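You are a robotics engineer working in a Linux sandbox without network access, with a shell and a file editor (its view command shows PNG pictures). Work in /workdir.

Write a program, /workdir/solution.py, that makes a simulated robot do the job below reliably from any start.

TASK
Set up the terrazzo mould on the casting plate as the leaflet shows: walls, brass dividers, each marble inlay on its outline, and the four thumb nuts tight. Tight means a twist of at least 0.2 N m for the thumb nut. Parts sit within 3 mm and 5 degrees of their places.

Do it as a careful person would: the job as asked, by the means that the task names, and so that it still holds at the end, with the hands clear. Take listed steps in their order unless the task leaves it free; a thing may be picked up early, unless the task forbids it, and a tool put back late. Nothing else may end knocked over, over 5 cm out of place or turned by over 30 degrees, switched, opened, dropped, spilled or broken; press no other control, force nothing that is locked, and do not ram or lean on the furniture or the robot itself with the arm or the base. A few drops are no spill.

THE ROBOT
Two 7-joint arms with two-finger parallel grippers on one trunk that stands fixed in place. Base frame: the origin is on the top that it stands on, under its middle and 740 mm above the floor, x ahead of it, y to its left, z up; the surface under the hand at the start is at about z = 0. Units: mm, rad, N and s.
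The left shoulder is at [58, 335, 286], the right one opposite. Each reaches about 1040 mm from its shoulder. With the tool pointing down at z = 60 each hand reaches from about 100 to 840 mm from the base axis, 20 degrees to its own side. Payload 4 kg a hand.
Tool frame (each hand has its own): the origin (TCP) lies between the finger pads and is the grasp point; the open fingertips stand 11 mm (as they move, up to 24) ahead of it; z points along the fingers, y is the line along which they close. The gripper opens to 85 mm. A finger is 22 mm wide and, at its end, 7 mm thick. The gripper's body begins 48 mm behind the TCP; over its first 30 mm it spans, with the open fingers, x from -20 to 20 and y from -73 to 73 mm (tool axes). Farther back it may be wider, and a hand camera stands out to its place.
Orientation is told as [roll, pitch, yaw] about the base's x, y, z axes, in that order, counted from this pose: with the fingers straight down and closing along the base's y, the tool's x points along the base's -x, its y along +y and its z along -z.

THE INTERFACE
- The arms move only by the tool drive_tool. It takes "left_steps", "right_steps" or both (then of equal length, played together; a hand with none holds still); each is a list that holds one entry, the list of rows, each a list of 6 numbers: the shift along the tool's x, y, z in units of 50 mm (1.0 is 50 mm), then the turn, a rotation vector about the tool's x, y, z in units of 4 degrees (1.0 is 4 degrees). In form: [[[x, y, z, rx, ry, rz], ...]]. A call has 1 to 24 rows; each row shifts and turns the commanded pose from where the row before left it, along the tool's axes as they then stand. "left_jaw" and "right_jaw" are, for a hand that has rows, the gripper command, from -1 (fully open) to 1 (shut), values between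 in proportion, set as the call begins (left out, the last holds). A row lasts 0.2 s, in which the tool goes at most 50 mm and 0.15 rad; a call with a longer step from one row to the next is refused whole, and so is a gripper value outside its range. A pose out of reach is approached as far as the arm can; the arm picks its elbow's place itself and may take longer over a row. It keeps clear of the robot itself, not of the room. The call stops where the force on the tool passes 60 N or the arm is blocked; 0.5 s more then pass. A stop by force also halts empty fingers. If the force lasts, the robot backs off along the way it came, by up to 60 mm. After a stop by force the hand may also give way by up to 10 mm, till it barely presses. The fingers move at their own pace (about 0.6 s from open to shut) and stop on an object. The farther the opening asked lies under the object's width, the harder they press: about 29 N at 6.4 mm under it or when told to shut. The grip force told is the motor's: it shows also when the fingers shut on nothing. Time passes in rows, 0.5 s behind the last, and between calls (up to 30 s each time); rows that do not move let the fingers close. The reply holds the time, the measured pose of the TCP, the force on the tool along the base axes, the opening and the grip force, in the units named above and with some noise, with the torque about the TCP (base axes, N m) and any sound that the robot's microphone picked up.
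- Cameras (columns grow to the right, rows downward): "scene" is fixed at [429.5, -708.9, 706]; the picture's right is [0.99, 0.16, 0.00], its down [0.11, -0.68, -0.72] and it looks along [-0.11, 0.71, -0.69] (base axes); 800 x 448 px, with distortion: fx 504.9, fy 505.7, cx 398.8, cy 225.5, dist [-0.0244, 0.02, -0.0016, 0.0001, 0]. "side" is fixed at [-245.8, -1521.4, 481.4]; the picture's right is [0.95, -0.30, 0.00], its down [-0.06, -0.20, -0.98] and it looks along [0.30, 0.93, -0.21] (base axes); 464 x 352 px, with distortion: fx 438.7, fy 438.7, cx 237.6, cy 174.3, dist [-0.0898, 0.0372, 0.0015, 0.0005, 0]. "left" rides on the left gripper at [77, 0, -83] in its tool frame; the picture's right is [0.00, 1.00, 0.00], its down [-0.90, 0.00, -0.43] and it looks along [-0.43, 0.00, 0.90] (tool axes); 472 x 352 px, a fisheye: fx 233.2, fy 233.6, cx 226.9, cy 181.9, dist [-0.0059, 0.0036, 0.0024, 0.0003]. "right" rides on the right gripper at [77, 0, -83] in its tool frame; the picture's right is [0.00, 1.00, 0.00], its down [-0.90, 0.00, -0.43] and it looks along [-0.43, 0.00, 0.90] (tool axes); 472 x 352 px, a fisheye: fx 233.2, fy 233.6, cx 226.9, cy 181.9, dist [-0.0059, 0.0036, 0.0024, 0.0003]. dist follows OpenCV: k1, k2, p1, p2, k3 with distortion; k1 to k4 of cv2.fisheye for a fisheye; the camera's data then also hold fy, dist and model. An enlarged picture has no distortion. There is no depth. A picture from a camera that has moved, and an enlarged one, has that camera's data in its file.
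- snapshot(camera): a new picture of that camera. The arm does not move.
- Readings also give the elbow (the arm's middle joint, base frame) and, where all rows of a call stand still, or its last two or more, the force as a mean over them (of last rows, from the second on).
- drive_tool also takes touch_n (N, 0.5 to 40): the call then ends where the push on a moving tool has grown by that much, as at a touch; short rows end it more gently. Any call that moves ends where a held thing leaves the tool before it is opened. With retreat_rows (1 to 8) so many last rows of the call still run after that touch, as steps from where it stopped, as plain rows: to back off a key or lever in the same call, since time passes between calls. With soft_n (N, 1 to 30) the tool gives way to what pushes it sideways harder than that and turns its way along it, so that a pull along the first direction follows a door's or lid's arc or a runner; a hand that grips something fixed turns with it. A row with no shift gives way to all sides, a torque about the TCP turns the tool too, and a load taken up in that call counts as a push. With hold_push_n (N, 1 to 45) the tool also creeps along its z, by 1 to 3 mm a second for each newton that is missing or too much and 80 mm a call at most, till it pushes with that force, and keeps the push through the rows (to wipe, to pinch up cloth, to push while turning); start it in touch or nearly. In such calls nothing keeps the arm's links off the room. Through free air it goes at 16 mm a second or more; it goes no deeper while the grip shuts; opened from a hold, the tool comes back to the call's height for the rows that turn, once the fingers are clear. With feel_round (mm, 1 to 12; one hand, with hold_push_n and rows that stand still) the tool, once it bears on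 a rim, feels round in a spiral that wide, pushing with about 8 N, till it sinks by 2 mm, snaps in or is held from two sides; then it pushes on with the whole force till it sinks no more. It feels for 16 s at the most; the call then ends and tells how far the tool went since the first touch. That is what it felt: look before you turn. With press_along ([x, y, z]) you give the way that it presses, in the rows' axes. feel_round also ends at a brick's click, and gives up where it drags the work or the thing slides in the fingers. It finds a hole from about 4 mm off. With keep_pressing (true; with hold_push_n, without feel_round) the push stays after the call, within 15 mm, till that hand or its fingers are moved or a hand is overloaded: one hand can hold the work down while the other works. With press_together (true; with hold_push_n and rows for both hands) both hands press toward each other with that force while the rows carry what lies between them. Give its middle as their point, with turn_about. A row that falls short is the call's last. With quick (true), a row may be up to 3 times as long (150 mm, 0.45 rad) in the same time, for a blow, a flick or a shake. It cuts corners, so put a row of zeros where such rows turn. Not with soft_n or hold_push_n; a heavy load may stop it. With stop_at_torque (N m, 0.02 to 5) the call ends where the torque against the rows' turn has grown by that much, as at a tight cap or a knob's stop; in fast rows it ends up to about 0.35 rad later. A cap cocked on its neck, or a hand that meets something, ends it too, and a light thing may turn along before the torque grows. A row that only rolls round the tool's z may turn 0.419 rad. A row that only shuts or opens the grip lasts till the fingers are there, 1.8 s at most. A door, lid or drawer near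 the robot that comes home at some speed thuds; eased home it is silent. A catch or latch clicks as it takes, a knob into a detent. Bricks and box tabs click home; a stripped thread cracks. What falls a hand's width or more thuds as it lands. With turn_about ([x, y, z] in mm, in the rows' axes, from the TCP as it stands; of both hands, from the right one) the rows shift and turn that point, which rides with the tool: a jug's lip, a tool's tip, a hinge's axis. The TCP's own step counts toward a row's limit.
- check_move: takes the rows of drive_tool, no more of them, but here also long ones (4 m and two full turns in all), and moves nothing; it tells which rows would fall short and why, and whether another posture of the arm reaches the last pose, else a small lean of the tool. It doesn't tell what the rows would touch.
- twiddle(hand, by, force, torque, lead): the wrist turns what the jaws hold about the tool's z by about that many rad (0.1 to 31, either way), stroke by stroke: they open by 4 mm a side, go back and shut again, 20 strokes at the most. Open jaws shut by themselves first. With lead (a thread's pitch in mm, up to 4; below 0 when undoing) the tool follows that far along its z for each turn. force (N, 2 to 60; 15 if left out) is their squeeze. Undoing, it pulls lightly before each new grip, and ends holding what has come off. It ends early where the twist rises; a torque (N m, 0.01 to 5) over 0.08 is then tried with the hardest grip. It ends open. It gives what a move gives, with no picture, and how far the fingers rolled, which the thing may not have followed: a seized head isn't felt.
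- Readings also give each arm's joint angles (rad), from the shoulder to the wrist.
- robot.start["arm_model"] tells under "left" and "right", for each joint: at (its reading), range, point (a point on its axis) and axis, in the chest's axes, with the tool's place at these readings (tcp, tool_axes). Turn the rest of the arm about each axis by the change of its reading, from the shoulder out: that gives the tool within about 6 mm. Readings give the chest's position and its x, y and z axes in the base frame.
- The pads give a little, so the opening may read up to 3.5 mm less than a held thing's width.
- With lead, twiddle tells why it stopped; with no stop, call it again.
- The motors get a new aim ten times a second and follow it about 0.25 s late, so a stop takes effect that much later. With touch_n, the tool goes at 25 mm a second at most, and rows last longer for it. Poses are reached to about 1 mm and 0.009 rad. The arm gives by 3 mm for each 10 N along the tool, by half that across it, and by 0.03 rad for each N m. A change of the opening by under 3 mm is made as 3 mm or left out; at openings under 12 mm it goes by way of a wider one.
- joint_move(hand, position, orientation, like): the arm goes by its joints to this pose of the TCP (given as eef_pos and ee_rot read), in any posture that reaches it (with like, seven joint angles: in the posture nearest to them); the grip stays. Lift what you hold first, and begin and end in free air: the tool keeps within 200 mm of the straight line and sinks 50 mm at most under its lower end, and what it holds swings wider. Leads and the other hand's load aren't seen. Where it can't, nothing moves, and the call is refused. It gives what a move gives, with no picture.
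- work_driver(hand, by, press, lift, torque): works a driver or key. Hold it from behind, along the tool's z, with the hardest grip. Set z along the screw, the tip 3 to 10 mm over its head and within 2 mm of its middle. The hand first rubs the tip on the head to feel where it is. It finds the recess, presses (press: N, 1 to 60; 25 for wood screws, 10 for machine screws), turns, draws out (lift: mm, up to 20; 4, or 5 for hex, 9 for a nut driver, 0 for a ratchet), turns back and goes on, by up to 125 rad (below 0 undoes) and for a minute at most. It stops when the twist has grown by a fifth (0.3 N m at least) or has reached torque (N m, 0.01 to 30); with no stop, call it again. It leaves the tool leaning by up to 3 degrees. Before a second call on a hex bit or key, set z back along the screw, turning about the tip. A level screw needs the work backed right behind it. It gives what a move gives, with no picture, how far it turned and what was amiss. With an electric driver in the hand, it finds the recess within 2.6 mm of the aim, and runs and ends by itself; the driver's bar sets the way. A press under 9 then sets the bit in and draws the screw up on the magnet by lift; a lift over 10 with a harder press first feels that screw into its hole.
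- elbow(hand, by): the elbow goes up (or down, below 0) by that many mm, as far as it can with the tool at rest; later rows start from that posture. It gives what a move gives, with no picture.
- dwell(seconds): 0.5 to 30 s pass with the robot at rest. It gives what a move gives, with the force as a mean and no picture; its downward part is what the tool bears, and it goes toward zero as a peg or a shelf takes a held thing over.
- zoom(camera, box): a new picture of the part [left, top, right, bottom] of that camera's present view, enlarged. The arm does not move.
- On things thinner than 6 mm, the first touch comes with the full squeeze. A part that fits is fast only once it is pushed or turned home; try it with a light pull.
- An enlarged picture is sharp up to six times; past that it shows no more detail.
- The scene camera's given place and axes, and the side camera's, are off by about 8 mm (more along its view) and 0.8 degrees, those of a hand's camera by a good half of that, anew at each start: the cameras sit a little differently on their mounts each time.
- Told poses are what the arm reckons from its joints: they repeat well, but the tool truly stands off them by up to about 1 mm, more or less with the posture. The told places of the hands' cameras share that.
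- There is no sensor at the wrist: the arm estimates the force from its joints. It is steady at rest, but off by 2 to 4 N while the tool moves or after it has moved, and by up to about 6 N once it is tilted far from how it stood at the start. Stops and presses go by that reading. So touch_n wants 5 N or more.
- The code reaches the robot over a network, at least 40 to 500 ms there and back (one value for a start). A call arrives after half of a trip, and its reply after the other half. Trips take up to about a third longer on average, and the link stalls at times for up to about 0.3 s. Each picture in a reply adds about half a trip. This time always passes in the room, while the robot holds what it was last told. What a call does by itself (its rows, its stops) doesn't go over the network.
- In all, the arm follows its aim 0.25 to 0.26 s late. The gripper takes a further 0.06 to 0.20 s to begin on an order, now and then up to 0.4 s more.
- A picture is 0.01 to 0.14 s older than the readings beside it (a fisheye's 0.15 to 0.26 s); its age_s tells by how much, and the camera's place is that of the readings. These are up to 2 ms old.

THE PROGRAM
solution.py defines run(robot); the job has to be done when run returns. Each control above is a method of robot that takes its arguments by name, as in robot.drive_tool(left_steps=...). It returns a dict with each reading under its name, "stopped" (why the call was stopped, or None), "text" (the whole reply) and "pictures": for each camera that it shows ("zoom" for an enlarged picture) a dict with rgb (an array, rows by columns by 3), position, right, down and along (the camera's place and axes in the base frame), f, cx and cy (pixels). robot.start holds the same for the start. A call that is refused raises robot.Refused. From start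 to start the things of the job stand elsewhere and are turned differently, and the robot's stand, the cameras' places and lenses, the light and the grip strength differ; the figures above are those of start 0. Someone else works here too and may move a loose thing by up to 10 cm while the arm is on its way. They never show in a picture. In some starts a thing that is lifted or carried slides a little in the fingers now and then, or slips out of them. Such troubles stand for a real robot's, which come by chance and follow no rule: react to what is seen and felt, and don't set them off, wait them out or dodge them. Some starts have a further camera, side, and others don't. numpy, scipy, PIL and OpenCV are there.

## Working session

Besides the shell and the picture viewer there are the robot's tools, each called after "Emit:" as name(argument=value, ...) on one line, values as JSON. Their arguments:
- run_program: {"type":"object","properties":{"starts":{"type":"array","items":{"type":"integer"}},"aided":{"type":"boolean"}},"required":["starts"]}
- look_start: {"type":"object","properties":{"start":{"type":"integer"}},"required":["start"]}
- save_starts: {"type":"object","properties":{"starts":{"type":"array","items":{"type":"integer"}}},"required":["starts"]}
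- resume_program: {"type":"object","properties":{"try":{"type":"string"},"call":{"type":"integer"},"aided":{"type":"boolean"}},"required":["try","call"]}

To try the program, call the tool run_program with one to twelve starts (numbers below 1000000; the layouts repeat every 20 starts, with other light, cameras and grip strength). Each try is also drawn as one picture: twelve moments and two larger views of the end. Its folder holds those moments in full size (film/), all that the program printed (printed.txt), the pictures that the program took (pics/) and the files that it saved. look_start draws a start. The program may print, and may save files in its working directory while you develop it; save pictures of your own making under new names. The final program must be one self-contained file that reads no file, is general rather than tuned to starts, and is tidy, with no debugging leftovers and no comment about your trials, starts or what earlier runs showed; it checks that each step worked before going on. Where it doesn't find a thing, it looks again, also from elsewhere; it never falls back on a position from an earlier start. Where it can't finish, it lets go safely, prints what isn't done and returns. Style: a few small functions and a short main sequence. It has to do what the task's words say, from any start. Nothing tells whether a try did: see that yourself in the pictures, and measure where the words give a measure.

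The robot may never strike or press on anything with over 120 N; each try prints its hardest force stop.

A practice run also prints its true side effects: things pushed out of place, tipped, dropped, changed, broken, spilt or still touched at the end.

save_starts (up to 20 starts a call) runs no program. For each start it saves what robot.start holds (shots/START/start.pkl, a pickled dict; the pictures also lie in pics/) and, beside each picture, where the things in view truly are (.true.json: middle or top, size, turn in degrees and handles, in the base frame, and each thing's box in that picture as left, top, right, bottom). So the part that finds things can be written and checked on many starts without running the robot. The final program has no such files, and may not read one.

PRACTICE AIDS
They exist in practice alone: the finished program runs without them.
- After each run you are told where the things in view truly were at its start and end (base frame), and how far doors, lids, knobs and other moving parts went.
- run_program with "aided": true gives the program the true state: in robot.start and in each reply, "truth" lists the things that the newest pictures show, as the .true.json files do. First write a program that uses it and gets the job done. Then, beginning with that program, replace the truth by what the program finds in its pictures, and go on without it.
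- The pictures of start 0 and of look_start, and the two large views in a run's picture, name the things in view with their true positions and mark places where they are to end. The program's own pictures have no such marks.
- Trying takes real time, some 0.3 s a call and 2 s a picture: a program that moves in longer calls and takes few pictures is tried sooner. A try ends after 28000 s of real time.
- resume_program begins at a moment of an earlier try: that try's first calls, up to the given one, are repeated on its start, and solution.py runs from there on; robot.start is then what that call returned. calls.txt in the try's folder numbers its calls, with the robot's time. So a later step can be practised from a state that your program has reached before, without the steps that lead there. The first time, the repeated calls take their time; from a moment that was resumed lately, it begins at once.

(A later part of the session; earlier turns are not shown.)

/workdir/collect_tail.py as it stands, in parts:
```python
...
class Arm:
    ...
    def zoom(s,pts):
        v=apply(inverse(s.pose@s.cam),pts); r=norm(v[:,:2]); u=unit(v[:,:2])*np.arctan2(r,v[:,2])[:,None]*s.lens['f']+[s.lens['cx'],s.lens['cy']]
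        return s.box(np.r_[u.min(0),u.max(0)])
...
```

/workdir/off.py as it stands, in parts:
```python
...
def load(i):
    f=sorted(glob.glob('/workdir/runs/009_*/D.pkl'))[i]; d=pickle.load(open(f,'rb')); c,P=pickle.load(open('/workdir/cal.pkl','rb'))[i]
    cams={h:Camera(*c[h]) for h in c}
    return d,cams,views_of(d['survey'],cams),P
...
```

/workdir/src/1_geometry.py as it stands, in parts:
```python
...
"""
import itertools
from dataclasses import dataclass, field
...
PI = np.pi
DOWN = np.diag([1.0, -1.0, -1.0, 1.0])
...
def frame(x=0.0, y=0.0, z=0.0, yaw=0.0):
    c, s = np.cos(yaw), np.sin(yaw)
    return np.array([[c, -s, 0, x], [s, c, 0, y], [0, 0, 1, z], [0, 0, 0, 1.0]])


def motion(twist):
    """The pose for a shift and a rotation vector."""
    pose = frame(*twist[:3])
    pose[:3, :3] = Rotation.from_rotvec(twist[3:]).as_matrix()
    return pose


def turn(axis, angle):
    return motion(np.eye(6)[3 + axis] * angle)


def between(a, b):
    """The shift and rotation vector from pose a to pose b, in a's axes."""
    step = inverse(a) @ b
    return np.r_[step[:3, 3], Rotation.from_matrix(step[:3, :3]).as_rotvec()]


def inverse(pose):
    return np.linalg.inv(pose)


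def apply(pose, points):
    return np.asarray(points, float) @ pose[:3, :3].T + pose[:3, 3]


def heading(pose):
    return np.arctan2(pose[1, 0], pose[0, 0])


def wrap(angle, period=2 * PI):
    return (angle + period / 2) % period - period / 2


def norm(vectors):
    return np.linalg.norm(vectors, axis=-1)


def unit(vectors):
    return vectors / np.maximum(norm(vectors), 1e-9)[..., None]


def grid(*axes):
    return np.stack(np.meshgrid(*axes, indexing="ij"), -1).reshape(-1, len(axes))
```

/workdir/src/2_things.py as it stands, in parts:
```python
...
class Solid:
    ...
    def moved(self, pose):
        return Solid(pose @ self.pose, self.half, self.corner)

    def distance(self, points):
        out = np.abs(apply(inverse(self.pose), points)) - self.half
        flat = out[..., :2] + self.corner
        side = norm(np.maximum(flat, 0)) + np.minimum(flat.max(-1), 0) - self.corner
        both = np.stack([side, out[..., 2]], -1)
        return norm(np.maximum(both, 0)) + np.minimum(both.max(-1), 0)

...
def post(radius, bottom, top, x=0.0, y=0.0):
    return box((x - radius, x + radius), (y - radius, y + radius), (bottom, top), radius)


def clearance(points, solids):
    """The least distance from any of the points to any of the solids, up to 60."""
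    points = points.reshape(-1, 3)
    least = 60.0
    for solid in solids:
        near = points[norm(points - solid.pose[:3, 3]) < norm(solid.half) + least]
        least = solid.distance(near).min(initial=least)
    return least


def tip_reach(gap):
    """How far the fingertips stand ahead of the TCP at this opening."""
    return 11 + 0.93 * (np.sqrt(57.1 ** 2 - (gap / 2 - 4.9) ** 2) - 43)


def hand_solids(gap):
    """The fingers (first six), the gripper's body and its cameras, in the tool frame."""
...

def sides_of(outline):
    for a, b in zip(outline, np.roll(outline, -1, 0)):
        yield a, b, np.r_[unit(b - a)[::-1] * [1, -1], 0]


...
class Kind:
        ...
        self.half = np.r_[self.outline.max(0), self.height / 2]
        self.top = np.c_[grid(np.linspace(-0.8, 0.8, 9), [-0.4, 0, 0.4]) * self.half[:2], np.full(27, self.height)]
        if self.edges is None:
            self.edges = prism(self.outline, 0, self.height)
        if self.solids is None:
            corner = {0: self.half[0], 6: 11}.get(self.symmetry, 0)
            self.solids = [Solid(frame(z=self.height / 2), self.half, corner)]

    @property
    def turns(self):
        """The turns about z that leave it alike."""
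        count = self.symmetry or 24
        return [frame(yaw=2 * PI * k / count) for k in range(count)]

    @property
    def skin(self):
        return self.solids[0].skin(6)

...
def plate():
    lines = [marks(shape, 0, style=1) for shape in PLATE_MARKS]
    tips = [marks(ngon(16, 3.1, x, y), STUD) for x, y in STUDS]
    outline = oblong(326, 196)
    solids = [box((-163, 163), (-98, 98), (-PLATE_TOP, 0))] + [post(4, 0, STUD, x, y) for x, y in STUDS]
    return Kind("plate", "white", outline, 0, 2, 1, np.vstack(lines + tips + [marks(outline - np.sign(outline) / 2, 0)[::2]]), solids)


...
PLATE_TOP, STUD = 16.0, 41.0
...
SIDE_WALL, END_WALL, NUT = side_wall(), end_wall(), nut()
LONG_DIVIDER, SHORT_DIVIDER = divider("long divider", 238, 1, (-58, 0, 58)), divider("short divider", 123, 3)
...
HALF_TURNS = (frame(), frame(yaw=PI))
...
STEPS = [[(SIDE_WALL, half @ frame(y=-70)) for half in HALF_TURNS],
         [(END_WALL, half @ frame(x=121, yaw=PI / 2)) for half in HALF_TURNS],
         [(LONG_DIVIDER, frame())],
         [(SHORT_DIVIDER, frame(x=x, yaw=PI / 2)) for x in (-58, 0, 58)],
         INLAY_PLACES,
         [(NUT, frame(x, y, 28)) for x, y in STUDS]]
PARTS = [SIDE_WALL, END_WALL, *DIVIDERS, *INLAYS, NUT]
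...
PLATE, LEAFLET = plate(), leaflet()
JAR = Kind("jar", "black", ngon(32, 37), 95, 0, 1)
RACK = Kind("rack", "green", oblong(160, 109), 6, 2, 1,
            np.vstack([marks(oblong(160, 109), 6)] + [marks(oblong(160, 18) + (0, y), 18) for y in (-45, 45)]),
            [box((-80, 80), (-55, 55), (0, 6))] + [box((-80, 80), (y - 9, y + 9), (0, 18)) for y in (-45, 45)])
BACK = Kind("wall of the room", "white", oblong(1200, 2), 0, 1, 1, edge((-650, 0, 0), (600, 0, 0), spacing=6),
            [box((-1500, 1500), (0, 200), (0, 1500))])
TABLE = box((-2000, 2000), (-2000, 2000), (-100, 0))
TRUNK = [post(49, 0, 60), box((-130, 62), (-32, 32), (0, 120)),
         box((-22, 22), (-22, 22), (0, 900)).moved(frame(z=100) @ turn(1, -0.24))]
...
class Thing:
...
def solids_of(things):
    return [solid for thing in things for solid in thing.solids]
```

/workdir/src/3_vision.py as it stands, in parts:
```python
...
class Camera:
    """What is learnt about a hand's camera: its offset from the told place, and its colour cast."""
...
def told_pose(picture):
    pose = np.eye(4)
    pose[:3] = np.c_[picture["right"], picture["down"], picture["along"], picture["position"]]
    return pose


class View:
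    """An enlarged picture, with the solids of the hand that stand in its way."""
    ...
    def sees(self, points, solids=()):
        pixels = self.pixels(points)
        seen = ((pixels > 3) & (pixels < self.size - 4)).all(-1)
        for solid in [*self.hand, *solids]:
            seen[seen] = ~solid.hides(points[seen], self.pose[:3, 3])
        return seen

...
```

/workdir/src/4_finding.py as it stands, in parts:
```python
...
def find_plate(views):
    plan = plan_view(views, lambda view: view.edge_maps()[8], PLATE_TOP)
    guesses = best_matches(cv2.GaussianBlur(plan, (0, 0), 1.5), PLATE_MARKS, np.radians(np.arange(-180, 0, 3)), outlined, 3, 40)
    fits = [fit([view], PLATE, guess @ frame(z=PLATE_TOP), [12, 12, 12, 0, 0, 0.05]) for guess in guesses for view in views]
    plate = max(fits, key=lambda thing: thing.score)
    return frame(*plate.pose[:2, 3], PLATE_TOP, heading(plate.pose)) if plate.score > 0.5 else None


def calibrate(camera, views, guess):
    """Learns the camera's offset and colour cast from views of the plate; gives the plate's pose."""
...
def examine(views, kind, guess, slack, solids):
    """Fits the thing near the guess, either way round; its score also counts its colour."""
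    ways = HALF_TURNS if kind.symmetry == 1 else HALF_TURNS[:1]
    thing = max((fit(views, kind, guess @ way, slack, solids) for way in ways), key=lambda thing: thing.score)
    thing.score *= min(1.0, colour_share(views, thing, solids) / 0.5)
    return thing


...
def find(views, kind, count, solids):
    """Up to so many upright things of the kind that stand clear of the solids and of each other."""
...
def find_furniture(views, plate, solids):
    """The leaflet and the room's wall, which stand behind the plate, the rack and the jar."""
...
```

```bash
cd /workdir && cat > src/5_arm.py <<'E'


# ---------------------------------------------------------------- the arms

WRIST = 310.0                    # from the TCP back to the wrist's centre
HIGH = 320.0                     # a height of the TCP that clears all on the bench
ROW = np.array([50.0] * 3 + [np.radians(4)] * 3)


class Trouble(Exception):
    """A step didn't go as planned."""


def hand_points(gap):
    solids = hand_solids(gap)
    return np.vstack([solid.skin(4 if solid.pose[2, 3] > -30 else 14) for solid in solids])


def rows_along(poses):
    return [[float(value) for value in between(a, b) / ROW] for a, b in zip(poses, poses[1:])]


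def raised(pose, height):
    return frame(z=height) @ pose


class Arm:
    """One arm. Its long moves are planned in polar terms round its own foot."""

    def __init__(self, robot, name, readings):
        self.robot, self.name, self.readings, self.camera = robot, name, readings, Camera()
        self.shoulder = np.r_[robot.start["arm_model"][name]["point"][0][:2], 0] + robot.start["chest position"]
        self.side = np.sign(self.shoulder[1])
        self.column = post(50, 0, 340, *self.shoulder[:2])
        self.lens = robot.start["pictures"][name]
        self.mount = inverse(self.pose) @ told_pose(self.lens)
        self.rest = frame(270, self.side * 570, HIGH, self.side * PI / 2) @ DOWN

    def reading(self, what):
        return self.readings[f"{self.name}_{what}"]

    @property
    def pose(self):
        pose = frame(*self.reading("eef_pos"))
        pose[:3, :3] = Rotation.from_euler("xyz", self.reading("ee_rot")).as_matrix() * [-1, 1, -1]
        return pose

    @property
    def gap(self):
        return float(np.clip(self.reading("finger_gap"), 0, 85))

    def call(self, control, **arguments):
        reply = getattr(self.robot, control)(**arguments)
        self.readings.update(reply)
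        return reply

    def drive(self, poses, **options):
        """Goes through the poses; tells why it was stopped, if it was."""
        rows = rows_along([self.pose, *poses])
        for first in range(0, len(rows), 24):
            stopped = self.call("drive_tool", **{self.name + "_steps": [rows[first:first + 24]]}, **options)["stopped"]
            if stopped:
                return stopped
        return None

    def line(self, goal, step=30.0, **options):
        start, twist = self.pose, between(self.pose, goal)
        count = int(max(norm(twist[:3]) / step, norm(twist[3:]) / 0.1)) + 1
        return self.drive([start @ motion(twist * share) for share in np.linspace(0, 1, count + 1)[1:]] + [goal], **options)

    def move(self, goal, step=30.0):
        """A straight move that has to get through."""
        stopped = self.line(goal, step)
        if stopped:
            raise Trouble(stopped)

    def settle(self, goal):
        """Works off what is left of the error, down to the smallest step that the arm makes."""
        for _ in range(4):
            error = between(self.pose, goal)
            large = np.abs(error) > [0.5, 0.5, 0.8, 0.007, 0.007, 0.005]
            if not large.any():
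                return
            self.move(self.pose @ motion(error * np.where(large, 0.8, 0.2)))

    def open_to(self, gap):
        self.drive([self.pose], **{self.name + "_jaw": float(np.clip(1 - gap / 42.5, -1, 1))})

    def polar(self, pose):
        """The wrist's radius and bearing, the TCP's height, and the tool's spin and lean against that bearing."""
        wrist = (apply(pose, [0, 0, -WRIST]) - self.shoulder)[:2]
        bearing = np.arctan2(wrist[1], wrist[0])
        local = frame(yaw=-bearing) @ pose
        lean = unit(np.array([local[1, 2], -local[0, 2], 0])) * np.arccos(np.clip(-local[2, 2], -1, 1))
        return np.r_[norm(wrist), bearing, pose[2, 3], heading(motion(np.r_[0, 0, 0, -lean]) @ local), lean[:2]]

    def unpolar(self, values):
        radius, bearing, height, spin = values[:4]
        pose = frame(yaw=bearing) @ motion(np.r_[0, 0, 0, values[4:], 0]) @ frame(yaw=spin) @ DOWN
        pose[:3, 3] = *(apply(frame(*self.shoulder, bearing), [radius, 0, 0]) + WRIST * pose[:3, 2])[:2], height
        return pose

    def stretch(self, pose):
        return norm(apply(pose, [0, 0, -WRIST]) - self.shoulder)

    def strain(self, pose):
        """How awkward the pose is: 0 at ease, infinite out of reach."""
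        stretch = self.stretch(pose)
        if not 262 < stretch < 715:
            return np.inf
        radius, bearing, _, spin = np.abs(self.polar(pose)[:4])
        if radius < 200 or bearing > 2.6 or spin > 2.75:
            return np.inf
        return max(0, 300 - stretch, stretch - 620) / 40 + max(0, spin - 2.3) * 4 + stretch / 2000

    def route(self, goal, solids, load=(), lowest=0.0):
        """The lowest way to the goal on which the hand and its load keep clear of the solids."""
        start, end = self.polar(self.pose), self.polar(goal)
        roll = self.reading("joint angles")[6]
        start[3] = wrap(start[3] + roll) - roll
        body = np.vstack([hand_points(self.gap)[::2], *load])
        margin = min(12, *(clearance(apply(pose, body), solids) - 1.5 for pose in (self.pose, goal)))
        low = max(lowest, min(start[2], end[2]))
        for height in np.arange(low, max(low, HIGH) + 40, 25):
            for radius in (None, 400, 265):
                keys = np.array([start, start, start, end, end, end])
                keys[1:5, 2] = np.maximum(keys[1:5, 2], height)
                keys[2:4, 0] = radius or keys[2:4, 0]
                poses = [pose for a, b in zip(keys, keys[1:]) for pose in self.sweep(a, b)]
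                if all(250 < self.stretch(pose) < 728 for pose in poses):
                    if clearance(np.array([apply(pose, body) for pose in poses]), solids) > margin:
                        return poses[1::2] + [goal]
        return None

    def sweep(self, a, b):
        """Poses between two sets of polar values, two to a row, with a pause at the end."""
        change = np.abs(b - a)
        length = norm([change[0], change[1] * max(a[0], b[0]), change[2]]) + norm(change[4:]) * WRIST
        count = np.ceil(max(length / 38, (abs(b[1] + b[3] - a[1] - a[3]) + norm(change[4:])) / 0.13) - 1e-9)
        return [self.unpolar(a + (b - a) * min(1, k / (2 * count))) for k in range(1, 2 * int(count) + 3) if count]

    def reaches(self, poses):
        poses = poses[:-2][::len(poses) // 20 + 1] + poses[-2:]
        reply = self.robot.check_move(**{self.name + "_steps": [rows_along([self.pose, *poses])]})
        return "fall short" not in reply["text"]

    def follow(self, route):
        stopped = self.drive(route) if route else "no clear way"
        if stopped or norm(between(self.pose, route[-1])[:3]) > 12:
            raise Trouble(stopped or "the arm fell short")

    def travel(self, goal, solids, load=(), lowest=0.0):
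        self.follow(self.route(goal, solids, load, lowest))

    def view(self, box):
        """An enlarged picture of a part of the hand camera's view."""
        box = np.clip(box, 0, self.lens["rgb"].shape[1::-1] * 2)
        picture = self.robot.zoom(camera=self.name, box=[int(side) for side in box])["pictures"]["zoom"]
        return View(picture, self.camera, [solid.moved(self.pose) for solid in hand_solids(self.gap)])

    def view_of(self, points):
        local = apply(inverse(self.pose @ self.mount @ self.camera.offset), points)
        angle = np.minimum(np.arctan2(norm(local[:, :2]), local[:, 2]), 0.8)
        pixels = unit(local[:, :2]) * angle[:, None] * self.lens["f"] + (self.lens["cx"], self.lens["cy"])
        pixels = np.clip(pixels, 20, np.array(self.lens["rgb"].shape[1::-1]) - 20)
        return self.view(np.r_[pixels.min(0) - 20, pixels.max(0) + 20])

    def wide_views(self):
        return [self.view(box) for box in ([50, 45, 240, 235], [214, 45, 404, 235])]
E
cat > src/6_planning.py <<'E'


# ---------------------------------------------------------------- choosing how to take a thing

RELAY = 8.0                      # the cost of setting a thing down on the way
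LETTING_GO = {LONG_DIVIDER: 14.0, SHORT_DIVIDER: 14.0}


@dataclass(eq=False)
class Plan:
    cost: float
    arm: Arm
    thing: Thing                 # turned so that the fingers close along its y
    grip: np.ndarray             # the tool's pose in the thing's frame
    opening: float
    way: np.ndarray              # from the grasp to the place from which the hand looks and comes
    target: np.ndarray = None    # None: the thing has to be set down and taken anew

    @property
    def grasp(self):
        return self.thing.pose @ self.grip

    @property
    def hover(self):
        return frame(*self.way) @ self.grasp


def width_of(kind):
    return 2 * kind.half[1]


def release_gap(kind):
    return max(14.0, width_of(kind) + 4)


@functools.cache
def grips_of(kind):
    """The tool's possible poses in the thing's frame, each with its cost, the cheapest first."""
    offsets = {SIDE_WALL: (0, 25, 45, 70), END_WALL: (0, 20, 45), LONG_DIVIDER: (0, 25, 45, 75), SHORT_DIVIDER: (0, 20, 40)}
    offsets = {sign * offset for offset in offsets.get(kind, (0,)) for sign in (1, -1)}
    depths = [(depth, cost) for depth, cost in ((18, 0), (13, 0.3), (9.5, 1), (6.5, 2.5)) if depth <= kind.height - 6]
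    rolls = (0, 12, -12, 24, -24) if kind in (SIDE_WALL, END_WALL, LONG_DIVIDER) else (0,)
    spins = HALF_TURNS if kind.symmetry == 1 else HALF_TURNS[:1]
    grips = []
    for offset, (depth, cost), pitch, roll, spin in itertools.product(offsets, depths, range(-60, 61, 15), rolls, spins):
        pose = (frame(offset, 0, kind.height - depth + 5) @ spin @ DOWN @ turn(0, np.radians(roll))
                @ turn(1, np.radians(pitch)) @ frame(z=5 - tip_reach(width_of(kind))))
        lean = RELAY + abs(pitch) / 15 + abs(roll) / 2 if pitch or roll else 0
        grips.append((cost + (offset / 30) ** 2 + lean, pose))
    return sorted(grips, key=lambda grip: grip[0])


def crowding(room):
    return np.inf if room < 1.2 else 0.7 * max(0, 6 - room)


def best_target(arm, kind, grip, target, solids):
    """The cost and the best of the alike ways round in which the arm can set the thing at the target."""
    hand, options = apply(grip, hand_points(release_gap(kind))), [(np.inf, None)]
    for pose in (target @ spin for spin in kind.turns):
        strain = max(arm.strain(raised(pose @ grip, height)) for height in (0, 60))
        if strain < np.inf:
            options.append((strain + crowding(clearance(apply(pose, hand), solids)), pose))
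    return min(options, key=lambda option: option[0])


def approaches(arm, thing, grip, solids):
    """The ways in which the arm can come at the thing with this grip, each with its cost and opening."""
    kind, grasp = thing.kind, thing.pose @ grip
    upright = grasp[2, 2] < -0.999
    for direction in [np.array([0, 0, 1.0])] + ([] if upright else [-grasp[:3, 2]]):
        way = direction * (50 + 0.6 * kind.half[0])
        strain = max(arm.strain(grasp), arm.strain(frame(*way) @ grasp))
        if strain == np.inf or not upright and clearance(apply(frame(*way / 5) @ thing.pose, kind.skin), solids) < 1:
            continue
        steps = np.outer((0, 0.2, 0.4, 0.7, 1), way)[:, None]
        for spare in (15, 8):
            opening = max(13, width_of(kind) + spare)
            hand = apply(grasp, hand_points(opening))
            if upright or clearance(hand + steps, thing.solids) > 1:
                cost = crowding(clearance(hand, solids))
                if cost < np.inf:
                    yield strain + max(cost, crowding(clearance(hand + steps[1:], solids))) + 0.1 * (15 - spare), opening, way


def plans_for(arms, thing, target, solids, ceiling=np.inf):
    """Plans to take the thing to the target or at least to pick it up, the cheapest first."""
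    kind, waiting = thing.kind, []
    for grip_cost, grip in grips_of(kind):
        waiting.sort(key=lambda plan: plan.cost)
        while waiting and waiting[0].cost <= grip_cost + 1:
            yield waiting.pop(0)
        if grip_cost >= ceiling:
            break
        for arm in arms:
            end_cost, end = best_target(arm, kind, grip, target, solids) if grip[2, 2] < -0.999 else (0, None)
            for turned in (Thing(kind, thing.pose @ spin) for spin in kind.turns):
                waiting += [Plan(grip_cost + cost + (RELAY if end_cost == np.inf else end_cost), arm, turned, grip, opening, way, end)
                            for cost, opening, way in approaches(arm, turned, grip, solids) if cost < np.inf]
    yield from sorted(waiting, key=lambda plan: plan.cost)


def free_spot(arms, arm, kind, grip, target, solids):
    """A place on the bench where this arm can set the thing down and from which it can go to the target."""
    spots = [frame(x, y, 0, yaw) for x, y, yaw in grid(np.arange(160, 600, 40), np.arange(-440, 441, 40), np.arange(12) * PI / 6)]
    spots = [spot for spot in spots if max(arm.strain(raised(spot @ grip, height)) for height in (0, 80)) < 1.5]
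    spots.sort(key=lambda spot: norm((spot - arm.pose)[:2, 3]) + norm((spot - target)[:2, 3]) + 20 * norm(between(arm.pose, spot @ grip)[3:]))
    hand, others = apply(grip, hand_points(release_gap(kind) + 10)), [solid for solid in solids if solid is not TABLE]
    for room in (35, 15):
        for spot in spots:
            if clearance(apply(spot, kind.skin), others) > room and clearance(apply(spot, hand), others) > 10:
                if any(plan.target is not None for plan in itertools.islice(plans_for(arms, Thing(kind, spot), target, solids, RELAY), 1)):
                    return spot
    raise Trouble(f"no room to set down the {kind.name}")
E
sed -i 's/^LETTING_GO.*$//' src/6_planning.py
sed -i 's/^import itertools/import functools\nimport itertools/' src/1_geometry.py
python - <<'E'
s=open('/workdir/src/5_arm.py').read()
s=s.replace('''def hand_points(gap):
    solids = hand_solids(gap)
    return np.vstack([solid.skin(4 if solid.pose[2, 3] > -30 else 14) for solid in solids])''','''@functools.cache
def hand_points(gap):
    return np.vstack([solid.skin(4 if solid.pose[2, 3] > -20 else 14) for solid in hand_solids(gap)])''')
open('/workdir/src/5_arm.py','w').write(s)
s=open('/workdir/src/2_things.py').read()
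s=s.replace('''    @property
    def skin(self):''','''    @functools.cached_property
    def skin(self):''')
s=s.replace('''    points = points.reshape(-1, 3)
    least = 60.0
    for solid in solids:
        near = points[norm(points - solid.pose[:3, 3]) < norm(solid.half) + least]
        least = solid.distance(near).min(initial=least)
    return least''','''    points = np.ascontiguousarray(points.reshape(-1, 3).T)
    low, high, least = points.min(1), points.max(1), 40.0
    for solid in solids:
        middle, extent = solid.pose[:3, 3], np.abs(solid.pose[:3, :3]) @ solid.half + max(least, 0)
        if (middle + extent > low).all() and (middle - extent < high).all():
            near = (np.abs(points - middle[:, None]) < extent[:, None]).all(0)
            least = solid.distance(points[:, near].T).min(initial=least)
    return least''').replace("solids, up to 60.","solids, up to 40.")
open('/workdir/src/2_things.py','w').write(s)
E
cat >> off.py <<'E'
class FakeRobot:
    def __init__(s,i=0): s.start=pickle.load(open(f'/workdir/shots/{i}/start.pkl','rb'))
def fake_arms(i=0):
    r=FakeRobot(i); R=dict(r.start); return [Arm(r,n,R) for n in ('left','right')]
def show(p):
    g=p.grip; pitch=np.degrees(np.arcsin(g[2,0])); roll=np.degrees(np.arcsin(g[2,1])); tip=apply(g,[0,0,tip_reach(width_of(p.thing.kind))])
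    return '%s c%.1f off%.0f d%.0f p%.0f r%.0f o%.0f %s'%(p.arm.name[0],p.cost,tip[0],p.thing.kind.height-tip[2],pitch,roll,p.opening-width_of(p.thing.kind),'RELAY' if p.target is None else '')
E
cat > t6.py <<'E'
from off import *
import os
arms=fake_arms(); print(len(hand_points(30)))
for i in map(int,sys.argv[1:]):
    d,cams,V,P=load(i); base=[TABLE]+TRUNK+[a.column for a in arms]+Thing(PLATE,P).solids
    fn=f'v/things{i}.pkl'; K={k.name:k for k in PARTS+[RACK,JAR,LEAFLET,BACK]}
    if not os.path.exists(fn):
        allt=find_furniture(V,P,base[1:])
        for k in PARTS: allt+=find(V,k,k.count,base[1:]+solids_of(allt))
        if i==3: allt.append(Thing(END_WALL,frame(670,45)))
        pickle.dump([(t.kind.name,t.pose) for t in allt],open(fn,'wb'))
    allt=[Thing(K[n],p) for n,p in pickle.load(open(fn,'rb'))]; placed=[]
    print('layout',i)
    for step in STEPS:
        for kind,T in step:
            t0=time.time(); c=[(next(plans_for(arms,t,P@T,base+solids_of([x for x in allt if x is not t]+placed)),None),t) for t in allt if t.kind is kind]
            ok=[x for x in c if x[0]]
            if not ok: print('  ',kind.name,'NONE',[t.pose[:2,3] for p,t in c]); continue
            p,t=min(ok,key=lambda x:x[0].cost); print('  ',kind.name[:10],t.pose[:2,3].round(),show(p),'%.1fs'%(time.time()-t0))
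            allt.remove(t); placed.append(Thing(kind,P@T))
E
(python t6.py 3 0 > v/o1.txt 2>&1 & python t6.py 4 5 > v/o2.txt 2>&1; wait; cat v/o1.txt v/o2.txt)
```

```text
1824
layout 3
   side wall [356. 111.] r c0.5 off0 d18 p0 r0 o15  0.1s
   side wall [370. 378.] l c1.6 off0 d18 p0 r0 o15  0.0s
   end wall NONE [array([667.674,  44.052]), array([670.,  45.])]
   end wall NONE [array([667.674,  44.052]), array([670.,  45.])]
   long divid [ 384. -380.] r c0.4 off0 d18 p0 r0 o15  0.1s
   short divi [ 385. -500.] r c1.3 off-20 d18 p0 r0 o15  0.1s
   short divi [ 384. -420.] r c1.3 off20 d18 p0 r0 o15  0.1s
   short divi [ 385. -460.] r c1.4 off-20 d18 p0 r0 o15  0.0s
   black hexa [100. -88.] l c8.2 off0 d18 p0 r0 o15 RELAY 0.2s
   black hexa [ 222. -107.] l c8.2 off0 d18 p0 r0 o15 RELAY 0.2s
   blue round [267.  26.] r c3.2 off0 d18 p0 r0 o15  0.9s
   blue round [ 189. -355.] l c5.6 off0 d18 p0 r0 o15  0.4s
   red square [515. -70.] r c2.7 off0 d18 p0 r0 o15  0.2s
   red square [ 506. -200.] r c5.1 off0 d18 p0 r0 o8  0.1s
   green roun [ 251. -167.] l c4.9 off0 d18 p0 r0 o15  1.0s
   green roun [ 225. -303.] l c4.5 off0 d18 p0 r0 o15  0.5s
   thumb nut [452.  32.] r c0.8 off0 d13 p0 r0 o15  0.5s
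   thumb nut [349. 196.] l c0.7 off0 d13 p0 r0 o15  0.4s
   thumb nut [286. 204.] r c1.3 off0 d13 p0 r0 o15  0.3s
   thumb nut [698. 134.] l c2.3 off0 d13 p0 r0 o15  0.2s
layout 0
   side wall [384. 301.] l c1.2 off0 d18 p0 r0 o15  0.0s
   side wall [372. 236.] l c0.5 off0 d18 p0 r0 o15  0.0s
   end wall [526. 448.] l c0.5 off0 d18 p0 r0 o15  0.2s
   end wall [499. 128.] l c3.0 off0 d6 p0 r0 o15  0.2s
   long divid [ 336. -200.] r c2.1 off25 d13 p0 r0 o15  0.1s
   short divi [ 384. -348.] r c1.3 off20 d18 p0 r0 o15  0.1s
   short divi [ 384. -308.] r c1.4 off20 d18 p0 r0 o15  0.2s
   short divi [ 384. -268.] r c1.5 off20 d18 p0 r0 o15  0.1s
   black hexa [167.  99.] r c8.2 off0 d18 p0 r0 o15 RELAY 0.2s
   black hexa [206. 363.] r c9.7 off1 d13 p15 r0 o15 RELAY 0.1s
   blue round [179. -28.] r c3.2 off0 d18 p0 r0 o15  1.4s
   blue round [108.  16.] l c10.0 off-1 d18 p-15 r0 o15 RELAY 0.9s
   red square [ 381. -471.] r c2.7 off0 d18 p0 r0 o15  0.1s
   red square [ 261. -288.] l c3.8 off0 d18 p0 r0 o15  0.1s
   green roun [ 145. -140.] l c3.3 off0 d18 p0 r0 o15  0.6s
   green roun [ 199. -313.] l c4.5 off0 d18 p0 r0 o15  0.4s
   thumb nut [403. 368.] l c1.1 off0 d13 p0 r0 o15  0.5s
   thumb nut [592. 241.] l c0.8 off0 d13 p0 r0 o15  0.4s
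   thumb nut [594. 189.] l c0.9 off0 d13 p0 r0 o15  0.4s
   thumb nut [727. 282.] l c10.3 off-1 d13 p-15 r0 o15 RELAY 0.3s
1824
layout 4
   side wall [284. 224.] r c0.8 off0 d18 p0 r0 o15  0.1s
   side wall [307. 315.] l c1.9 off25 d18 p0 r0 o15  0.0s
   end wall [345. 445.] l c0.4 off0 d18 p0 r0 o15  0.2s
   end wall [230. 496.] l c6.5 off45 d18 p0 r0 o15  0.1s
   long divid [ 285. -231.] l c0.9 off0 d18 p0 r0 o15  0.1s
   short divi [ 286. -272.] l c1.8 off-20 d18 p0 r0 o15  0.2s
   short divi [ 286. -312.] l c2.8 off-20 d18 p0 r0 o15  0.2s
   short divi [ 286. -352.] r c5.5 off40 d7 p0 r0 o15  0.1s
   black hexa [  55. -153.] l c8.2 off0 d18 p0 r0 o15 RELAY 0.2s
   black hexa [166. 157.] r c8.3 off0 d18 p0 r0 o15 RELAY 0.1s
   blue round [ 276. -190.] l c3.3 off0 d18 p0 r0 o15  1.0s
   blue round [115.  34.] l c6.2 off0 d18 p0 r0 o15  0.4s
   red square [ 391. -188.] r c2.7 off0 d18 p0 r0 o15  0.2s
   red square [ 106. -252.] l c10.6 off-2 d12 p-30 r0 o15 RELAY 0.2s
   green roun [ 121. -140.] l c3.3 off0 d18 p0 r0 o15  0.6s
   green roun [ 181. -195.] l c3.2 off0 d18 p0 r0 o15  0.3s
   thumb nut [345. 179.] l c0.8 off0 d13 p0 r0 o15  0.3s
   thumb nut [410.  69.] l c0.7 off0 d13 p0 r0 o15  0.2s
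   thumb nut [-28. 233.] r c1.6 off0 d13 p0 r0 o15  0.1s
   thumb nut NONE []
layout 5
   side wall [387. 254.] l c1.1 off0 d18 p0 r0 o15  0.1s
   side wall [164. 298.] r c3.1 off45 d18 p0 r0 o15  0.1s
   end wall [474. 526.] l c0.5 off0 d18 p0 r0 o15  0.1s
   end wall [288. 353.] l c6.9 off45 d18 p0 r0 o15  0.1s
   long divid [ 418. -168.] r c6.1 off0 d7 p0 r0 o15  0.2s
   short divi [ 387. -309.] r c0.9 off-20 d18 p0 r0 o15  0.1s
   short divi [ 387. -349.] r c0.9 off-20 d18 p0 r0 o15  0.1s
   short divi [ 387. -270.] r c0.9 off-20 d18 p0 r0 o15  0.0s
   black hexa [ 151. -136.] l c8.2 off0 d18 p0 r0 o15 RELAY 0.3s
   black hexa [507. -38.] r c8.3 off0 d18 p0 r0 o15 RELAY 0.2s
   blue round [  86. -198.] l c3.3 off0 d18 p0 r0 o15  0.6s
   blue round [231. 160.] r c3.3 off0 d18 p0 r0 o15  0.3s
   red square [ 468. -236.] r c2.7 off0 d18 p0 r0 o15  0.1s
   red square [119. -69.] l c2.7 off0 d18 p0 r0 o15  0.1s
   green roun [ 262. -113.] r c3.2 off0 d18 p0 r0 o15  0.9s
   green roun [ 288. -312.] l c5.1 off0 d18 p0 r0 o15  0.4s
   thumb nut [503.  80.] r c0.8 off0 d13 p0 r0 o15  0.4s
   thumb nut [460. 448.] l c0.7 off0 d13 p0 r0 o15  0.2s
   thumb nut [553. 326.] l c0.8 off0 d13 p0 r0 o15  0.2s
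   thumb nut [664. 416.] l c0.8 off0 d13 p0 r0 o15  0.1s
```

```bash
cd /workdir && cat > src/7_bench.py <<'E'


# ---------------------------------------------------------------- keeping track of the bench

class Bench:
    """The arms, and what is known of the things round them."""

    def __init__(self, robot):
        readings = dict(robot.start)
        self.arms = [Arm(robot, name, readings) for name in ("left", "right")]
        self.plate = None
        self.furniture, self.loose, self.placed = [], [], []

    def solids(self, but=None):
        things = [thing for thing in self.furniture + self.loose + self.placed if thing is not but]
        return [TABLE, *TRUNK, *(arm.column for arm in self.arms), *solids_of(things)]

    def missing(self, kind):
        return kind.count - sum(thing.kind is kind for thing in self.loose + self.placed)

    def park(self, arm):
        if norm(between(arm.pose, arm.rest)[:3]) > 15:
            arm.travel(arm.rest, self.solids(), lowest=150 if self.furniture else HIGH)

    def make_way_for(self, arm):
        for other in self.arms:
            if other is not arm:
                self.park(other)

    def visit(self, arm, pose):
        self.make_way_for(arm)
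        arm.travel(pose, self.solids(), lowest=0 if self.furniture else HIGH)

    def take_stock(self, views):
        for kind in PARTS:
            if self.missing(kind) > 0:
                self.loose += find(views, kind, self.missing(kind), self.solids())

    def review(self, views):
        """Corrects the loose things that these views show, and forgets those that are gone."""
        for thing in list(self.loose):
            solids = self.solids(but=thing)
            if np.any([view.sees(apply(thing.pose, thing.kind.top), solids) for view in views], 0).mean() > 0.55:
                seen = examine(views, thing.kind, thing.pose, [8, 8, 0, 0, 0, 8 / thing.kind.half[0]], solids)
                thing.pose, thing.score = seen.pose, seen.score
                if seen.score < SURE * 0.8:
                    self.loose.remove(thing)

    def mould(self):
        """The plate with its walls and dividers, as one thing to look for."""
        parts = [Thing(thing.kind, inverse(self.plate) @ thing.pose) for thing in self.placed]
        edges = [moved_edges(part.pose, part.kind.edges) for part in parts if part.kind.symmetry in (1, 2)]
        return Kind("mould", "white", PLATE.outline, 0, 2, 1, np.vstack([PLATE.edges, *edges]), core=solids_of(parts))

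    def sight_plate(self, views, solids=()):
        """The plate's pose as these views have it."""
        seen = fit(views, self.mould(), self.plate, [5, 5, 3, 0.005, 0.005, 0.012], solids)
        if seen.score < 0.3:
            raise Trouble("the plate isn't seen")
        return seen.pose


def station(arm, x, y, spin=None, height=HIGH):
    return frame(x, arm.side * y, height, arm.side * (PI / 2 if spin is None else spin)) @ DOWN


def look_round(bench):
    """Looks the bench over, learns the cameras on the plate's outlines and notes where things stand."""
    views = []
    for arm in bench.arms:
        for x, y in ((380, 480), (340, 240), (400, 0)):
            bench.visit(arm, station(arm, x, y))
            views += arm.wide_views()
    guess = find_plate(views)
    if guess is None:
        raise Trouble("the casting plate isn't found")
    poses = [learn_camera(bench, arm, guess) for arm in bench.arms[::-1]]
    bench.plate = poses[0] @ motion(between(*poses) / 2)
    bench.furniture = [Thing(PLATE, bench.plate)]
    bench.furniture += find_furniture(views, bench.plate, bench.solids())
    bench.take_stock(views)


def learn_camera(bench, arm, plate):
    bearing, views = arm.polar(plate @ DOWN)[1], []
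    marks = apply(plate, grid([-110, 110], [-50, 50], [0]))
    for spin, height in ((2.3, 200), (1.5, 120), (0.8, 200), (-0.8, 200), (-1.5, 120), (-2.3, 200)):
        pose = frame(*plate[:2, 3], height, bearing + spin) @ frame(-20) @ DOWN
        bench.make_way_for(arm)
        arm.travel(pose, bench.solids(), lowest=0 if views else HIGH)
        arm.move(pose)
        views.append(arm.view_of(marks))
    pose = calibrate(arm.camera, views, plate)
    if pose is None:
        raise Trouble("the plate's outlines aren't seen")
    return pose


def look_for(bench, kind, near=None):
    """Looks from one place after another, first from over `near`, till a missing thing of the kind is found."""
    stops = [(arm, station(arm, x, y, spin)) for spin in (0.3, -1.2) for arm in bench.arms
             for x, y in ((330, 110), (560, 330), (330, 560), (480, 60))]
    if near is not None:
        above = [(arm, frame(*near[:2], 220, spin) @ frame(x) @ DOWN) for x in (0, 80, 160) for arm in bench.arms
                 for spin in np.arange(8) * PI / 4]
        above = [(arm, pose) for arm, pose in above if arm.strain(pose) < 2 and clearance(apply(pose, hand_points(85)), bench.solids()) > 20]
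        above.sort(key=lambda stop: norm(stop[1][:2, 3] - near[:2]) + norm(between(stop[0].pose, stop[1]) * [1, 1, 1, 0, 0, 30]) / 3)
        stops = above[:1] + above[4:5] + stops
    wanted = bench.missing(kind)
    for arm, pose in stops:
        if arm.strain(pose) < np.inf and arm.route(pose, bench.solids()):
            bench.visit(arm, pose)
            arm.open_to(85)
            views = arm.wide_views()
            bench.take_stock(views)
            if bench.missing(kind) < wanted:
                return
    raise Trouble(f"a {kind.name} isn't found")
E
python - <<'E'
s=open('/workdir/src/2_things.py').read()
s=s.replace('''def sides_of(outline):''','''def moved_edges(pose, edges):
    vectors = [edges[:, k:k + 3] @ pose[:3, :3].T for k in (3, 6, 9)]
    return np.c_[apply(pose, edges[:, :3]), *vectors, edges[:, 12]]


def sides_of(outline):''').replace("np.c_[apply(pose, edges[:, :3]), *vectors, edges[:, 12]]","np.column_stack([apply(pose, edges[:, :3]), *vectors, edges[:, 12]])")
open('/workdir/src/2_things.py','w').write(s)
s=open('/workdir/src/6_planning.py').read()
s=s.replace("(6.5, 2.5))","(7, 2), (5.5, 3))")
open('/workdir/src/6_planning.py','w').write(s)
E
cat > src/8_job.py <<'E'


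# ---------------------------------------------------------------- taking and setting

TOUCH = 7.0                      # N; the least push that the arm tells from its own noise


def choose(bench, things, target):
    """The best plan for any of the things that an arm has a clear way to."""
    plans = [(plan, thing) for thing in things
             for plan in itertools.islice(plans_for(bench.arms, thing, target, bench.solids(but=thing)), 24)]
    plans.sort(key=lambda pair: pair[0].cost + min(0.8, norm(between(pair[0].arm.pose, pair[0].hover) / [400, 400, 400, 3, 3, 3])))
    for plan, thing in plans:
        bench.make_way_for(plan.arm)
        route = plan.arm.route(plan.hover, bench.solids())
        if route and plan.arm.reaches(route + [plan.grasp]):
            return plan, thing, route
    raise Trouble(f"no way to take a {things[0].kind.name}")


def approach(bench, kind, target):
    """Brings a hand over a loose thing of the kind and has a close look at it."""
    things, looked, last_seen = [], None, None
    for _ in range(6):
        if not things:
            if not any(thing.kind is kind for thing in bench.loose) or last_seen is not None:
                look_for(bench, kind, last_seen)
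            things = [thing for thing in bench.loose if thing.kind is kind]
        plan, thing, route = choose(bench, things, target)
        if looked is plan.arm and norm(between(plan.arm.pose, plan.hover) / [20, 20, 20, 0.3, 0.3, 0.6]) < 1:
            return plan, thing
        plan.arm.open_to(max(plan.opening, 50))
        plan.arm.follow(route)
        plan.arm.move(plan.hover)
        last_seen = thing.pose[:3, 3]
        bench.review([plan.arm.view_of(apply(thing.pose, grid(*np.outer(kind.half + (22, 22, 0), (-1, 1))) + (0, 0, kind.half[2])))])
        things, looked = ([thing], plan.arm) if thing in bench.loose else ([], None)
    raise Trouble(f"the {kind.name} doesn't stay put")


def pick(bench, plan, thing):
    arm, kind = plan.arm, thing.kind
    arm.open_to(plan.opening)
    near = frame(*plan.way * (38 + thing.pose[2, 3] - apply(plan.grasp, [0, 0, tip_reach(plan.opening)])[2]) / plan.way[2]) @ plan.grasp
    arm.move(near)
    arm.settle(near)
    if arm.line(plan.grasp, step=3, touch_n=TOUCH) and norm(between(arm.pose, plan.grasp)[:3]) > 2:
        arm.move(plan.hover)
        raise Trouble(f"the fingers met something on the way to the {kind.name}")
    arm.settle(plan.grasp)
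    arm.open_to(0)
    if not -4.5 < arm.gap - width_of(kind) < 2:
        arm.open_to(plan.opening)
        arm.move(plan.hover)
        raise Trouble(f"the fingers missed the {kind.name}")
    bench.loose.remove(thing)
    arm.move(near, step=8)


def sight(bench, arm, kind, held, target):
    """The held thing's pose in the tool frame, and the pose of its target as the same pictures have it."""
    pose = arm.pose @ held
    points = np.vstack([apply(pose, kind.top * [1.25, 1, 1]), apply(target, grid([-45, 45], [-45, 45], [0]))])
    views = [arm.view_of(points)]
    thing = fit(views, kind, pose, [8, 1.5, 8, 0.02, 0.15, 0.02])
    if thing.score < 0.35:
        raise Trouble(f"the {kind.name} isn't seen in the hand")
    return inverse(arm.pose) @ thing.pose, bench.sight_plate(views, thing.solids) @ inverse(bench.plate) @ target


def entry_height(kind):
    """How far over its place a thing first meets the mould."""
    return {SIDE_WALL: STUD, NUT: STUD - SIDE_WALL.height}.get(kind, SIDE_WALL.height)


def level(held, kind):
    return held


def set_in(bench, arm, kind, held, target):
    entry = entry_height(kind)
    arm.travel(raised(target, entry + 20) @ inverse(held), bench.solids(), [apply(held, kind.skin)])
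    arm.move(raised(target, entry + 20) @ inverse(held))
    held, target = sight(bench, arm, kind, held, target)
    end = target @ inverse(held)
    arm.move(raised(end, entry + 5))
    arm.settle(raised(end, entry + 5))
    arm.line(raised(end, -3), step=2, touch_n=TOUCH)
    return end


def set_down(bench, arm, kind, held, spot):
    end = spot @ inverse(held)
    arm.travel(raised(end, 40), bench.solids(), [apply(held, kind.skin)])
    arm.move(raised(end, 12))
    arm.line(raised(end, -6), step=2, touch_n=TOUCH)
    bench.loose.append(Thing(kind, spot))
    arm.open_to(release_gap(kind) + 10)
    arm.move(raised(end, 50))


def put(bench, kind, place):
    target = bench.plate @ place
    for _ in range(3):
        plan, thing = approach(bench, kind, target)
        pick(bench, plan, thing)
        arm, held = plan.arm, inverse(plan.grip)
        if plan.target is None:
            set_down(bench, arm, kind, held, free_spot(bench.arms, arm, kind, plan.grip, target, bench.solids()))
            continue
        end = set_in(bench, arm, kind, held, plan.target)
        arm.open_to(release_gap(kind))
        arm.move(raised(end, 60))
        bench.placed.append(Thing(kind, plan.target))
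        arm.view_of(apply(plan.target, grid(*np.outer(kind.half + (22, 22, 0), (-1, 1)))))
        return


def run(robot):
    bench = Bench(robot)
    look_round(bench)
    for step in STEPS[:5]:
        for kind, place in step:
            put(bench, kind, place)
    for arm in bench.arms:
        bench.park(arm)
E
cat > dev_tail.py <<'E'


# ======== dev only
import sys as _sys, time as _time, pickle as _pickle, traceback as _tb
np.set_printoptions(precision=2, suppress=True, linewidth=200)
_S = {'n': 0, 'pic': 0, 'bench': None, 'views': []}
def _pp(T): return np.r_[T[:3, 3], np.degrees(Rotation.from_matrix(T[:3, :3]).as_euler('xyz'))].round(1).tolist()
def _tw(a, b): t = between(a, b); return np.r_[t[:3], np.degrees(t[3:])].round(1).tolist()
def _log(*a): print(*a, file=_S['log'], flush=True)
class _Robot:
    def __init__(s, r): s.r = r; s.start = r.start; s.Refused = r.Refused
    def __getattr__(s, name):
        def f(**k):
            r = getattr(s.r, name)(**k); _S['n'] += 1
            hand = k.get('hand') or k.get('camera') or [x.split('_')[0] for x in k if x.endswith('_steps')][0]
            o = {a: (round(b, 2) if isinstance(b, float) else b) for a, b in k.items() if not a.endswith('_steps') and a not in ('hand', 'camera')}
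            if name == 'check_move':
                if 'fall short' in r['text']: _log('     #%d check' % _S['n'], r['text'][:300])
            elif name == 'zoom': _S['pic'] += 1
            else:
                rows = k.get(hand + '_steps', [[]])[0]
                _log('     #%d %s %s%d' % (_S['n'], hand[0], '' if name == 'drive_tool' else name, len(rows)), o or '', 't%.0f' % r['time'], r[hand + '_eef_pos'], 'F', r[hand + '_contact_force'], 'g', r[hand + '_finger_gap'],
                     ('STOP ' + str(r['stopped'])) if r['stopped'] else '', {a: b for a, b in r.items() if not a.startswith(('left_', 'right_', 'chest')) and a not in ('text', 'stopped', 'time', 'pictures', 'truth')} or '')
            return r
        return f
def _wrap(name, before=None, after=None, owner=None):
    f = getattr(owner, name) if owner else globals()[name]
    def g(*a, **k):
        if before: before(*a, **k)
        try: r = f(*a, **k)
        except Trouble as t: _log('  TROUBLE in', name, ':', t); raise
        if after: after(r, *a, **k)
        return r
    setattr(owner, name, g) if owner else globals().__setitem__(name, g)
def _show(p):
    g = p.grip; tip = apply(g, [0, 0, tip_reach(width_of(p.thing.kind))])
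    return '%s c%.1f off%.0f d%.0f p%.0f r%.0f o%.0f %s' % (p.arm.name, p.cost, tip[0], p.thing.kind.height - tip[2], np.degrees(np.arcsin(g[2, 0])), np.degrees(np.arcsin(g[2, 1])), p.opening, 'RELAY' if p.target is None else '')
def _saw(v, arm, box):
    v.number = _S['n']
    with open('views.pkl', 'ab') as f:
        _pickle.dump(dict(n=_S['n'], jpg=cv2.imencode('.png', v.raw)[1], f=v.focal, c=v.centre, told=v.told, hand=arm.name, tcp=arm.pose, gap=arm.gap), f)
_vi = View.__init__
def _vinit(s, picture, camera, hand): _vi(s, picture, camera, hand); s.raw = picture['rgb']
View.__init__ = _vinit
def _fitted(t, views, kind, guess, slack, solids=()):
    if _S['bench'].furniture and len(views) <= 3 and not _S.get('quiet'):
        _log('    fit', [v.number for v in views], kind.name, '%.2f' % t.score, _pp(t.pose), 'd', _tw(guess, t.pose))
        with open('fits.pkl', 'ab') as f: _pickle.dump(dict(views=[v.number for v in views], kind=kind.name, guess=guess, slack=slack, pose=t.pose, score=t.score, solids=[(s.pose, s.half, s.corner) for s in solids]), f)
def _state(b): return dict(n=_S['n'], plate=b.plate, cams={a.name: (a.camera.offset, a.camera.balance) for a in b.arms}, **{k: [(t.kind.name, t.pose) for t in getattr(b, k)] for k in ('furniture', 'loose', 'placed')})
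def _dump(b):
    with open('states.pkl', 'ab') as f: _pickle.dump(_state(b), f)
def _restore(b, st):
    K = {k.name: k for k in PARTS + [PLATE, RACK, JAR, LEAFLET, BACK]}; b.plate = st['plate']; _S['n'] = st['n']
    for a in b.arms: a.camera.offset, a.camera.balance = st['cams'][a.name]
    for k in ('furniture', 'loose', 'placed'): setattr(b, k, [Thing(K[n], p) for n, p in st[k]])
_wrap('__init__', after=lambda r, b, robot: _S.update(bench=b), owner=Bench)
_wrap('view', after=_saw, owner=Arm)
_wrap('fit', after=_fitted)
_wrap('find', lambda *a: _S.update(quiet=True), lambda r, v, kind, n, s: (_S.update(quiet=False), _log('  find', kind.name, n, [(round(float(t.score), 2), _pp(t.pose)[:3] + _pp(t.pose)[5:]) for t in r])))
_wrap('look_for', lambda b, kind, near=None: _log(' LOOK_FOR', kind.name, near))
_wrap('choose', after=lambda r, *a: _log('  plan', _show(r[0]), _pp(r[1].pose)))
_wrap('put', lambda b, kind, place, *a: (_dump(b), _log('PUT', kind.name, _pp(place), 'call', _S['n'], 'real %.0f' % (_time.time() - _S['t0']))))
for _n in ('pick', 'set_in', 'set_down', 'approach'): _wrap(_n, lambda *a, _n=_n, **k: _log('  ' + _n))
_wrap('settle', after=lambda r, arm, goal: _log('    settled', _tw(arm.pose, goal)), owner=Arm)
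_run = run
def run(robot):
    _S['log'] = open('log.txt', 'w'); _S['t0'] = _time.time()
    try: globals().get('_main', _run)(_Robot(robot))
    except Exception: _log(_tb.format_exc()); print(_tb.format_exc()[-500:])
    _dump(_S['bench']); _log('END real %.0f cpu %.0f calls %d pics %d' % (_time.time() - _S['t0'], _time.process_time(), _S['n'], _S['pic']))
E
cat > mk.sh <<'E'
#!/bin/bash
# mk.sh [final | extra tail files]
cd /workdir
if [ "$1" = final ]; then cat src/*.py > solution.py; else cat src/*.py dev_tail.py "$@" > solution.py; fi
python -c "import ast;ast.parse(open('solution.py').read())"
E
chmod +x mk.sh; sed -i 's/\[1-7\]_/[1-9]_/' off.py; ./mk.sh; sed -i '/if i==3: allt/d' t6.py; rm v/things3.pkl; python t6.py 3 | head -6
```

```text
1824
layout 3
   side wall [356. 111.] r c0.5 off0 d18 p0 r0 o15  0.1s
   side wall [370. 378.] l c1.6 off0 d18 p0 r0 o15  0.0s
   end wall [668.  44.] l c26.5 off42 d12 p27 r24 o15 RELAY 10.4s
   end wall NONE []
```

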